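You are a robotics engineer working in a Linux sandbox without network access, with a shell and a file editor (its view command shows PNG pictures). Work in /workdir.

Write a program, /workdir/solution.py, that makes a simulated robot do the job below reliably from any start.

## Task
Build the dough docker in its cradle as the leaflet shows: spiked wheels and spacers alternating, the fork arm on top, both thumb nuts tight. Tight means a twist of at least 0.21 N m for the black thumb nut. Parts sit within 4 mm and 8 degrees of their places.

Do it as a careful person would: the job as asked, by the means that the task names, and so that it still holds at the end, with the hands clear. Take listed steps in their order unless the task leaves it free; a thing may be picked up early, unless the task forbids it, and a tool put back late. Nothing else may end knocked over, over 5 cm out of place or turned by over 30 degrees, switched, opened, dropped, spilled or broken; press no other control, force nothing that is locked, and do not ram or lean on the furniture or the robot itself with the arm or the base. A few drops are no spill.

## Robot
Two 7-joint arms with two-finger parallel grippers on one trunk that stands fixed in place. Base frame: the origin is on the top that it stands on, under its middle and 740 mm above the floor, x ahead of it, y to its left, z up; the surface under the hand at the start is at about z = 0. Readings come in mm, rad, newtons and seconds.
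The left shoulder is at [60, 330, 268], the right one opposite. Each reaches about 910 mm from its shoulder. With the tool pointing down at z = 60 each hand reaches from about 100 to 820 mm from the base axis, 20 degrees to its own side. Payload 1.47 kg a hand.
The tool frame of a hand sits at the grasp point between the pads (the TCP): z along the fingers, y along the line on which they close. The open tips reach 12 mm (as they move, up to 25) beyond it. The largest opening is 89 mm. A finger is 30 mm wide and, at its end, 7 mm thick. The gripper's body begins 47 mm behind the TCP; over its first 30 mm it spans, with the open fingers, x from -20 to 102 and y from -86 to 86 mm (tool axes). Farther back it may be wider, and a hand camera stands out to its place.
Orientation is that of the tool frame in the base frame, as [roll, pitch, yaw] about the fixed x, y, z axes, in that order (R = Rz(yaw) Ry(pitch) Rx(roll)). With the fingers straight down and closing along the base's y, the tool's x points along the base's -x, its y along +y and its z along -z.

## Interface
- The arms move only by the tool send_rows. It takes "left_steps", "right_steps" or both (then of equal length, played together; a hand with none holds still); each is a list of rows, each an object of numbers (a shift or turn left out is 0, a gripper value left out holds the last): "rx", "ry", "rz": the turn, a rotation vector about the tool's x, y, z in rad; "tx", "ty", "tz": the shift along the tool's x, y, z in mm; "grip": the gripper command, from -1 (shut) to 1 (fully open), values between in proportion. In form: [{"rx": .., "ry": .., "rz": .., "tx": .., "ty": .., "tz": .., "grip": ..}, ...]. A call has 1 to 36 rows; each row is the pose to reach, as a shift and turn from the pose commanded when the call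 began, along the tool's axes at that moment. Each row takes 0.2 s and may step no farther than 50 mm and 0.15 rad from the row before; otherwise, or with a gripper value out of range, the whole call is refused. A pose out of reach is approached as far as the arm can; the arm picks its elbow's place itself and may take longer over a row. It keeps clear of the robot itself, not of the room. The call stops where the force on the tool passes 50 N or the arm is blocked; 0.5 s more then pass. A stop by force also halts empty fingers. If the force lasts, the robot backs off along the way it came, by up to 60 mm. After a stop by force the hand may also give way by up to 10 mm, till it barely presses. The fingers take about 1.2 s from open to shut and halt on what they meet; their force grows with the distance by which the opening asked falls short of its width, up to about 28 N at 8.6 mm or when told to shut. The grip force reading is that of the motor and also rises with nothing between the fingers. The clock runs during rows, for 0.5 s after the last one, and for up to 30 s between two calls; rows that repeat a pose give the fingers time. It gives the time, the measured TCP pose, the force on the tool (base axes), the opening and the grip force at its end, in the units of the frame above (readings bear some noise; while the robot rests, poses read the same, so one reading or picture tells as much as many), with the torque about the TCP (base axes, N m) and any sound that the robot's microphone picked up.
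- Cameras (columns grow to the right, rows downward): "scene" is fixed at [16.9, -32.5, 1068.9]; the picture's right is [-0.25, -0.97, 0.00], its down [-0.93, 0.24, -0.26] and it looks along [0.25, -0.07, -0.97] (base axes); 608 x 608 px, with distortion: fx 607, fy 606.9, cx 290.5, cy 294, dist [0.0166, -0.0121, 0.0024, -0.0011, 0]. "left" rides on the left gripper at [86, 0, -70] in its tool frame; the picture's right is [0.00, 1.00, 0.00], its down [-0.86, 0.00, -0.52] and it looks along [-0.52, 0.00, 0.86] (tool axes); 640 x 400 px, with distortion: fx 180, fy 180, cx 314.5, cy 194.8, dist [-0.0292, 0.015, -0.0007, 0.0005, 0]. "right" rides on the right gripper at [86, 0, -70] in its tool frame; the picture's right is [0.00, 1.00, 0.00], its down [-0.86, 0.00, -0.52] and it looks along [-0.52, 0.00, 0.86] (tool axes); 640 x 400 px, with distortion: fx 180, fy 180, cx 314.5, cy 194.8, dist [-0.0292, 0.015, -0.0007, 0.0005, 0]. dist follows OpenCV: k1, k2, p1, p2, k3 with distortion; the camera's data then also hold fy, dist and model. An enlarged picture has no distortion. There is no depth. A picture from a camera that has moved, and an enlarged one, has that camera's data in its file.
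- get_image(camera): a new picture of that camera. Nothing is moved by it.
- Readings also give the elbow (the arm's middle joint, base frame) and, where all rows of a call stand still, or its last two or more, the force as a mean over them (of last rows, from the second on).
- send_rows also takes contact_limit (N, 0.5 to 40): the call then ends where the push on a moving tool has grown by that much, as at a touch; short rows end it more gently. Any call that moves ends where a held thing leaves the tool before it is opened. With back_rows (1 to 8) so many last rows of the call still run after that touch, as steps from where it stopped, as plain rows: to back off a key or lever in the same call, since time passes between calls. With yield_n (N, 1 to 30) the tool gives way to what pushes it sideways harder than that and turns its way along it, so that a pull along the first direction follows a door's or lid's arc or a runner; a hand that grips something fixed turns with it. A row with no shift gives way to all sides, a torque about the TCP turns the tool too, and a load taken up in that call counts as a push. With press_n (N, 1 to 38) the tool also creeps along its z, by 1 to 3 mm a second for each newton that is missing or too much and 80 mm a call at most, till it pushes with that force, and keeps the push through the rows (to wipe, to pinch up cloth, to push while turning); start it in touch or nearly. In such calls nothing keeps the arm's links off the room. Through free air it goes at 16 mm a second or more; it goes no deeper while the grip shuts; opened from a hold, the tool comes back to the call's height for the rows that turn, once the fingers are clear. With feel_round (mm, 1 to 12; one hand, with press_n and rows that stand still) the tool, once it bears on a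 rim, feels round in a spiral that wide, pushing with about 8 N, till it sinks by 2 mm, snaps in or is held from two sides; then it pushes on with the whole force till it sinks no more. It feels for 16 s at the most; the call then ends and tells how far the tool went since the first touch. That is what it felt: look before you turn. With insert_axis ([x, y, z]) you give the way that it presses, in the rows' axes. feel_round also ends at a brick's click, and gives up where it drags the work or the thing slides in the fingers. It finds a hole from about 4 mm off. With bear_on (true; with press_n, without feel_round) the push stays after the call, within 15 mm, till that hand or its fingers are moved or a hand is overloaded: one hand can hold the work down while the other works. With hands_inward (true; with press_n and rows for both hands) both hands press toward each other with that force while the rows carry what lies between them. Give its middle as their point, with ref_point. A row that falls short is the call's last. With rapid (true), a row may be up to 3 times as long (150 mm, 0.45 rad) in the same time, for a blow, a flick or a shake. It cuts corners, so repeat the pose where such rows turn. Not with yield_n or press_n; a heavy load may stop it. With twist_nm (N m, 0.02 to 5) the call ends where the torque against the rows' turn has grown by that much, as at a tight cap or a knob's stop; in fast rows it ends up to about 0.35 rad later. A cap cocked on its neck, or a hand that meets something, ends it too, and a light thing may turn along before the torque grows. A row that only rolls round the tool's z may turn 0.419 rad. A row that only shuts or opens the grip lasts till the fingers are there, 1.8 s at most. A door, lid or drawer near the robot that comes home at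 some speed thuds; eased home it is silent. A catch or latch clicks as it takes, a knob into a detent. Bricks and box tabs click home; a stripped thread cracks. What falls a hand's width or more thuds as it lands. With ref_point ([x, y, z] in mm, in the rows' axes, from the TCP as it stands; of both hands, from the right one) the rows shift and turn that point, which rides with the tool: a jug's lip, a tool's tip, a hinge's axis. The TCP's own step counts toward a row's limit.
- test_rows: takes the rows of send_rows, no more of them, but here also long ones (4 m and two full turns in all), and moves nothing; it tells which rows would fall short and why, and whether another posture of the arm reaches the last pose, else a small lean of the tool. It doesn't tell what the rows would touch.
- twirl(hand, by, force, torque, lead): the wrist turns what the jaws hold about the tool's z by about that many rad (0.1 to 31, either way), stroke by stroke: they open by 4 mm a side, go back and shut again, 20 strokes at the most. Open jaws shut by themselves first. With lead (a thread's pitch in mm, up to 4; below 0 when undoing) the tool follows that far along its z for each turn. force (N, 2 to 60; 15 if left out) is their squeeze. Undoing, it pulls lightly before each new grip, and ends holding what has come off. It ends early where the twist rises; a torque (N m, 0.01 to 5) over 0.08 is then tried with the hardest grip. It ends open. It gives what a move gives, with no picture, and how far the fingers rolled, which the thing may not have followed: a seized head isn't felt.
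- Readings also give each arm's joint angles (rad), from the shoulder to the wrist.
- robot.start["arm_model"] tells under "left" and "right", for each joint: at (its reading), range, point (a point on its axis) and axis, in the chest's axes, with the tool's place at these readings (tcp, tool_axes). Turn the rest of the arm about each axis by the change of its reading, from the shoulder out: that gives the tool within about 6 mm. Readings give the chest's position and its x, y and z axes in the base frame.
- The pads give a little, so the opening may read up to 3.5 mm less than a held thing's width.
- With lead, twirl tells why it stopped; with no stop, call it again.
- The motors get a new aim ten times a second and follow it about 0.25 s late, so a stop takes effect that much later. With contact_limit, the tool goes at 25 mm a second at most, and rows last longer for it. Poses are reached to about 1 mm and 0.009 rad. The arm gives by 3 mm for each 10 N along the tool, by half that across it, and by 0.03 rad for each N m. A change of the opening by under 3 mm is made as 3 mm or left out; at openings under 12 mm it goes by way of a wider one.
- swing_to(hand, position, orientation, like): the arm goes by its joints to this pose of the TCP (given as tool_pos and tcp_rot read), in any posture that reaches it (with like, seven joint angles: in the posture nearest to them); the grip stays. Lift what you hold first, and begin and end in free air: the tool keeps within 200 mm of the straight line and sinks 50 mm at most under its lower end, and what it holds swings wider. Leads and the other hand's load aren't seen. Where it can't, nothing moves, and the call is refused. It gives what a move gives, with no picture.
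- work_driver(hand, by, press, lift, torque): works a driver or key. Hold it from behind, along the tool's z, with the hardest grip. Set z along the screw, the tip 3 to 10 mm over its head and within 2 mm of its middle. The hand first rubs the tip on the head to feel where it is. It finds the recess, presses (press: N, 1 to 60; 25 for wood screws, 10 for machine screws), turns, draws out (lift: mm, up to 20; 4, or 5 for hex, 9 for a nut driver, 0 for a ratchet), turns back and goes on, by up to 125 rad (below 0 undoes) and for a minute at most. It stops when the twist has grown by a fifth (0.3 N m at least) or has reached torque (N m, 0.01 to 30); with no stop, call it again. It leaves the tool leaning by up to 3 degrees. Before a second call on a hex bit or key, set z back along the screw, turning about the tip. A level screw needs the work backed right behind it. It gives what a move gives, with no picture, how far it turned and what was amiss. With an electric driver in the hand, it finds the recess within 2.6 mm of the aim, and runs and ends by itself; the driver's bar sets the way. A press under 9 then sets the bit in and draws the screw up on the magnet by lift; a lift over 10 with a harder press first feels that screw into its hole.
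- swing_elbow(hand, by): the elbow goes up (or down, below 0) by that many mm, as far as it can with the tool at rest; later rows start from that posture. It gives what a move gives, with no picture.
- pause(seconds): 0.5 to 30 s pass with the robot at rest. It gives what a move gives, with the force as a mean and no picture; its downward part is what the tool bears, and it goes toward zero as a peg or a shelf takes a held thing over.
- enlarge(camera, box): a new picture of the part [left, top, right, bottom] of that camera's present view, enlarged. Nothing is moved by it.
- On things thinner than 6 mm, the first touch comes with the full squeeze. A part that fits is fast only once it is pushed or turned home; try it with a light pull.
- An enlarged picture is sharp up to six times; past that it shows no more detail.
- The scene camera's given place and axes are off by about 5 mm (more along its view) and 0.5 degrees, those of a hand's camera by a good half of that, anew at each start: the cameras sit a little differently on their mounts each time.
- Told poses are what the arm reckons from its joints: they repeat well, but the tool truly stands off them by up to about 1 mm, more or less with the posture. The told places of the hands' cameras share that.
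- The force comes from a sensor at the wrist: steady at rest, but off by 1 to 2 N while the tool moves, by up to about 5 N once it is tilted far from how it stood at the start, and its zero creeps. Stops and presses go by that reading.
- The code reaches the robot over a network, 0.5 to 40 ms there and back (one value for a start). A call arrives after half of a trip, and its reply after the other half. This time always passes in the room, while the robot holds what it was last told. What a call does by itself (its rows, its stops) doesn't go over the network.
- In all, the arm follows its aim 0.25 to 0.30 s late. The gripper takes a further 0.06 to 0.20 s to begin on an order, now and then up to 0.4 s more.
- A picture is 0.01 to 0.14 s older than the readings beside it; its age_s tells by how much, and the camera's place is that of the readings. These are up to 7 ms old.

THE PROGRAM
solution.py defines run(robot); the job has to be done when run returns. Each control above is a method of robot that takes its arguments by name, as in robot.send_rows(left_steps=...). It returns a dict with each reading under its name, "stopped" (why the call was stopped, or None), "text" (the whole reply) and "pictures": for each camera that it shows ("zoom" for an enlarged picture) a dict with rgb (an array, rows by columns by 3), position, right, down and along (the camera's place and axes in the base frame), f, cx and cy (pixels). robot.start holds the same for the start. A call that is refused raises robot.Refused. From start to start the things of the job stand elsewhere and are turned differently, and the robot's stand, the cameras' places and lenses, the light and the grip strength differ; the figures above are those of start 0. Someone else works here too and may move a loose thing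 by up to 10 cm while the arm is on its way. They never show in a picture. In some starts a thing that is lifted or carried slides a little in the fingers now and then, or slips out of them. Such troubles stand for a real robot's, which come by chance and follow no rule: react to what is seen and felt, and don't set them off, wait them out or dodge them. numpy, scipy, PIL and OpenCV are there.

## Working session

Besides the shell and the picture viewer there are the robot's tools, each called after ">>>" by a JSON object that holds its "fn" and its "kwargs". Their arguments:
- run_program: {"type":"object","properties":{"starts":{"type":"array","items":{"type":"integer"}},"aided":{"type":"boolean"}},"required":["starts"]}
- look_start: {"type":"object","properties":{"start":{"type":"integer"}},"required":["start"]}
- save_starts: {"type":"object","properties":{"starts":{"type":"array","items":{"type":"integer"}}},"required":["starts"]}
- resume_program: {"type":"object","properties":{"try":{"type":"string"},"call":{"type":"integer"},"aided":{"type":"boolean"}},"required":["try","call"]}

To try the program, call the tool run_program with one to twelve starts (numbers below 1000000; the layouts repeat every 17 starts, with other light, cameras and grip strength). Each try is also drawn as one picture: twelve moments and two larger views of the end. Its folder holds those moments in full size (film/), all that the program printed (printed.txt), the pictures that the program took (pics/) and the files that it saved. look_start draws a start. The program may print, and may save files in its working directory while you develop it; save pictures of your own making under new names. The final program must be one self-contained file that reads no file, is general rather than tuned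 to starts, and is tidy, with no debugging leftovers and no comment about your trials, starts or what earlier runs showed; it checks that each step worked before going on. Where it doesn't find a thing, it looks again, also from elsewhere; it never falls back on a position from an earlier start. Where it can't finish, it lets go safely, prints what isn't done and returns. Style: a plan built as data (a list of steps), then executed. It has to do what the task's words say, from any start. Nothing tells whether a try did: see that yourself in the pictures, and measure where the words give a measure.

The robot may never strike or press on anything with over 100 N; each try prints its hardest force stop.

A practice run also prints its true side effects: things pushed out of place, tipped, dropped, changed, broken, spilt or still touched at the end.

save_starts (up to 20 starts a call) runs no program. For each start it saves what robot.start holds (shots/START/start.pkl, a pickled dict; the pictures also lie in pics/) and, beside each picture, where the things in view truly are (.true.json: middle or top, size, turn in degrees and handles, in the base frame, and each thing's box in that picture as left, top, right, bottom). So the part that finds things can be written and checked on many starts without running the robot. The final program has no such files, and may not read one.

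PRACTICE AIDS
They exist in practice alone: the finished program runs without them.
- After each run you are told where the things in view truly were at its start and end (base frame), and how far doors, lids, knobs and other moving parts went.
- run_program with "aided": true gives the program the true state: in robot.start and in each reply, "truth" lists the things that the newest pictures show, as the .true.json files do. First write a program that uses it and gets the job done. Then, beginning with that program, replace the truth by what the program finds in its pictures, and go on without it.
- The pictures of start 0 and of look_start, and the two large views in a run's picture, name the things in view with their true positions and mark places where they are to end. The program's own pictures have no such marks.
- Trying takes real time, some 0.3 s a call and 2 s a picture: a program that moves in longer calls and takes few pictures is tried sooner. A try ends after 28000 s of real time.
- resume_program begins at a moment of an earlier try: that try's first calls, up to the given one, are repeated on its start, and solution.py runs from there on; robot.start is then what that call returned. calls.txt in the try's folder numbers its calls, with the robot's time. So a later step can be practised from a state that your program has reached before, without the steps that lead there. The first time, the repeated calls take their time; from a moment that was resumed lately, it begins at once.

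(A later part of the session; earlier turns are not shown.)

View /workdir/last_looks_052.png

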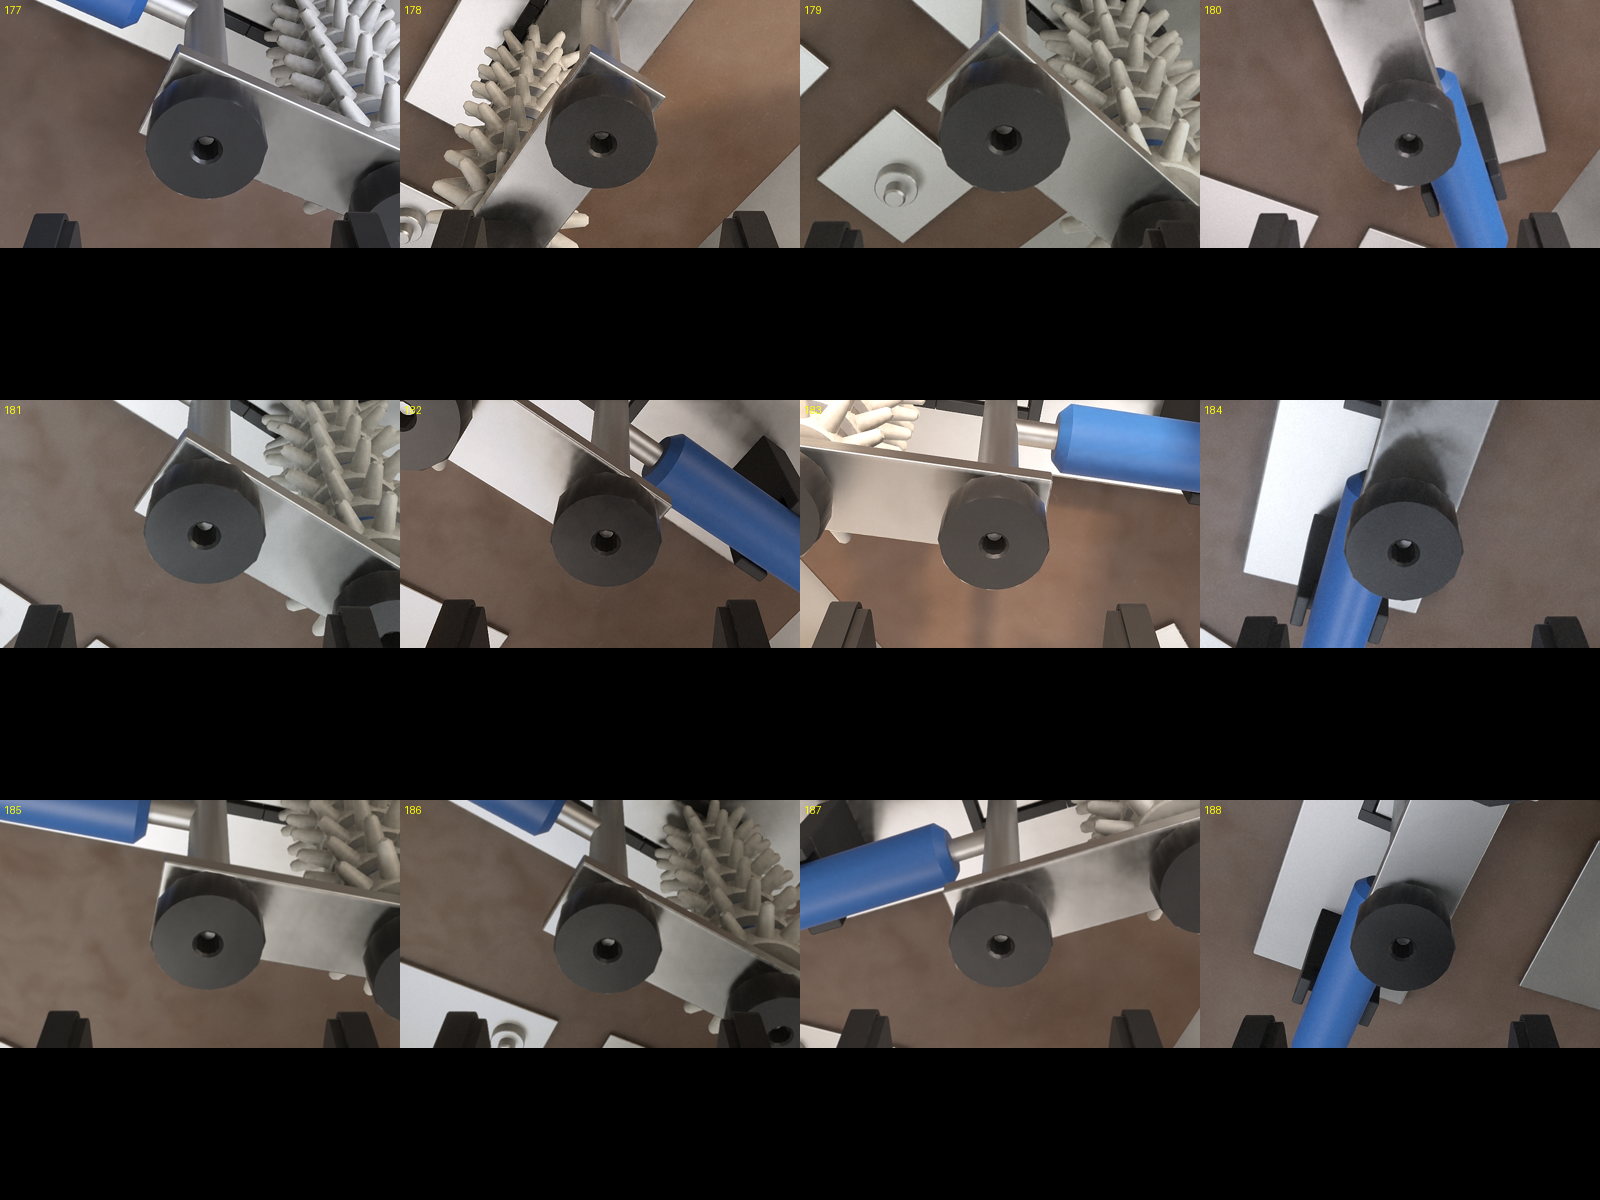

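View /workdir/ends_052.png

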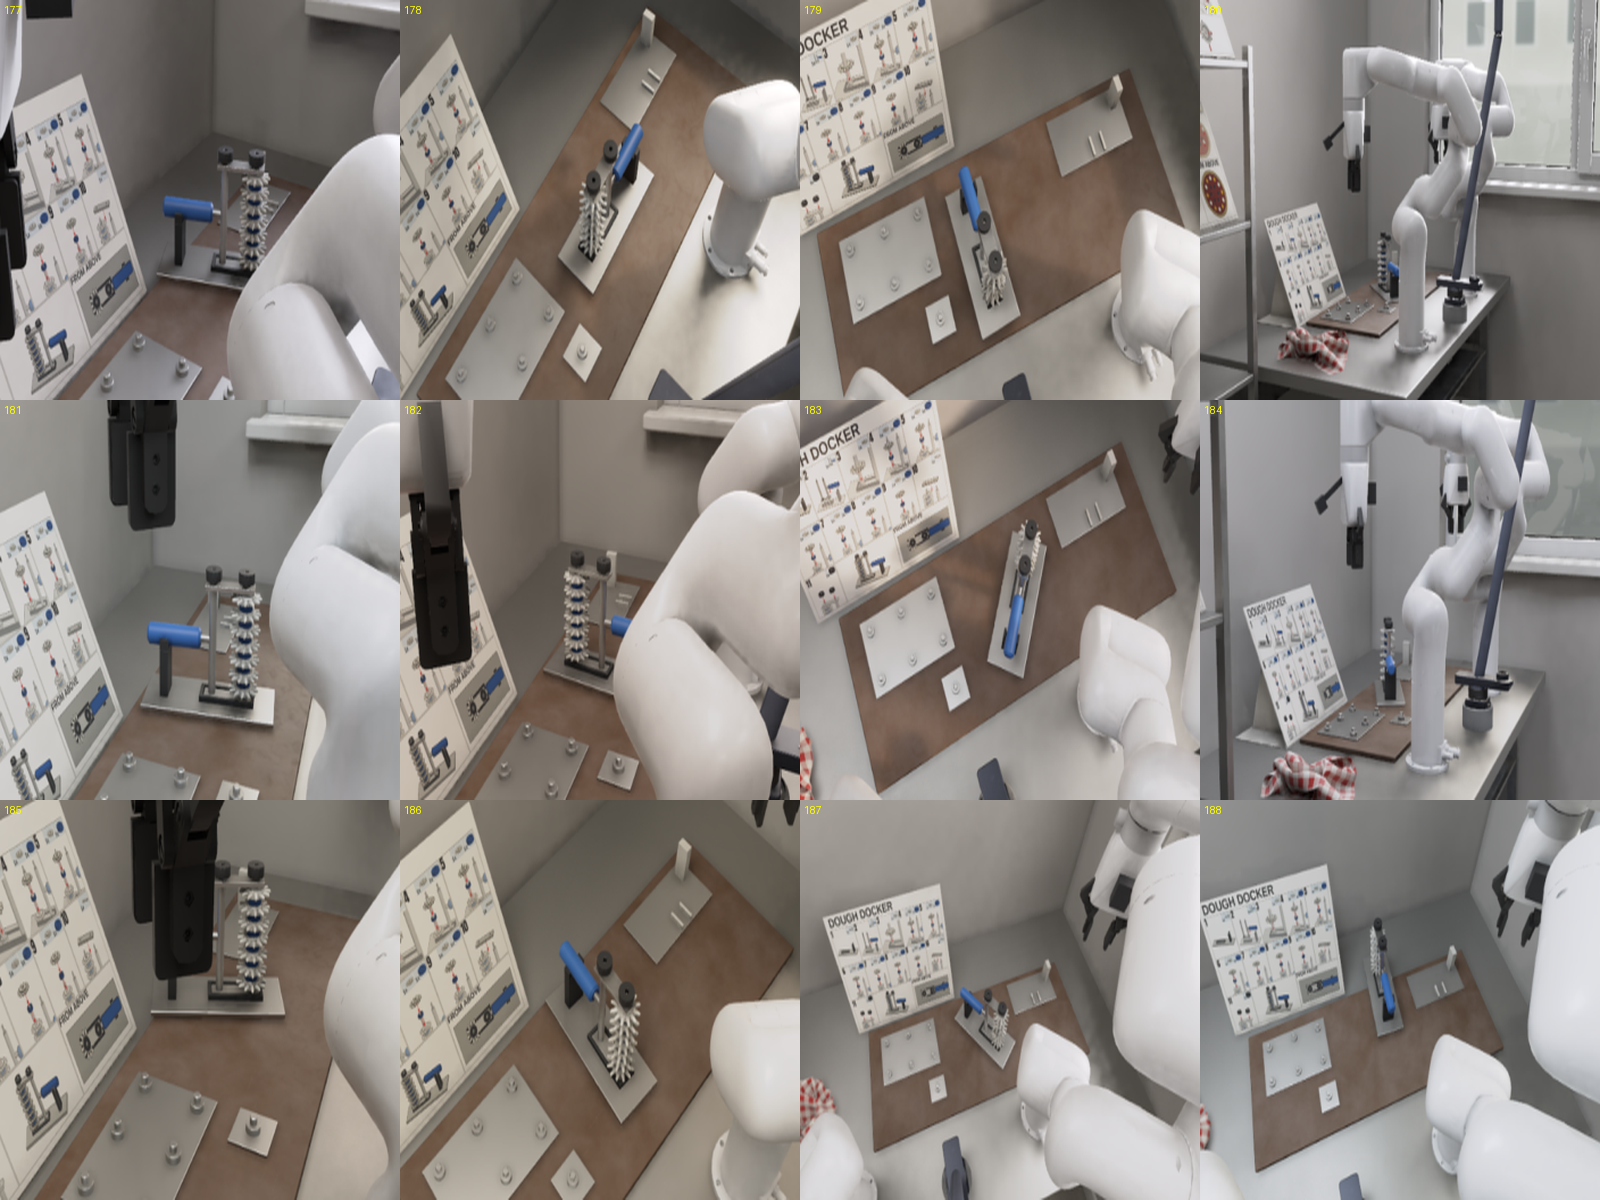

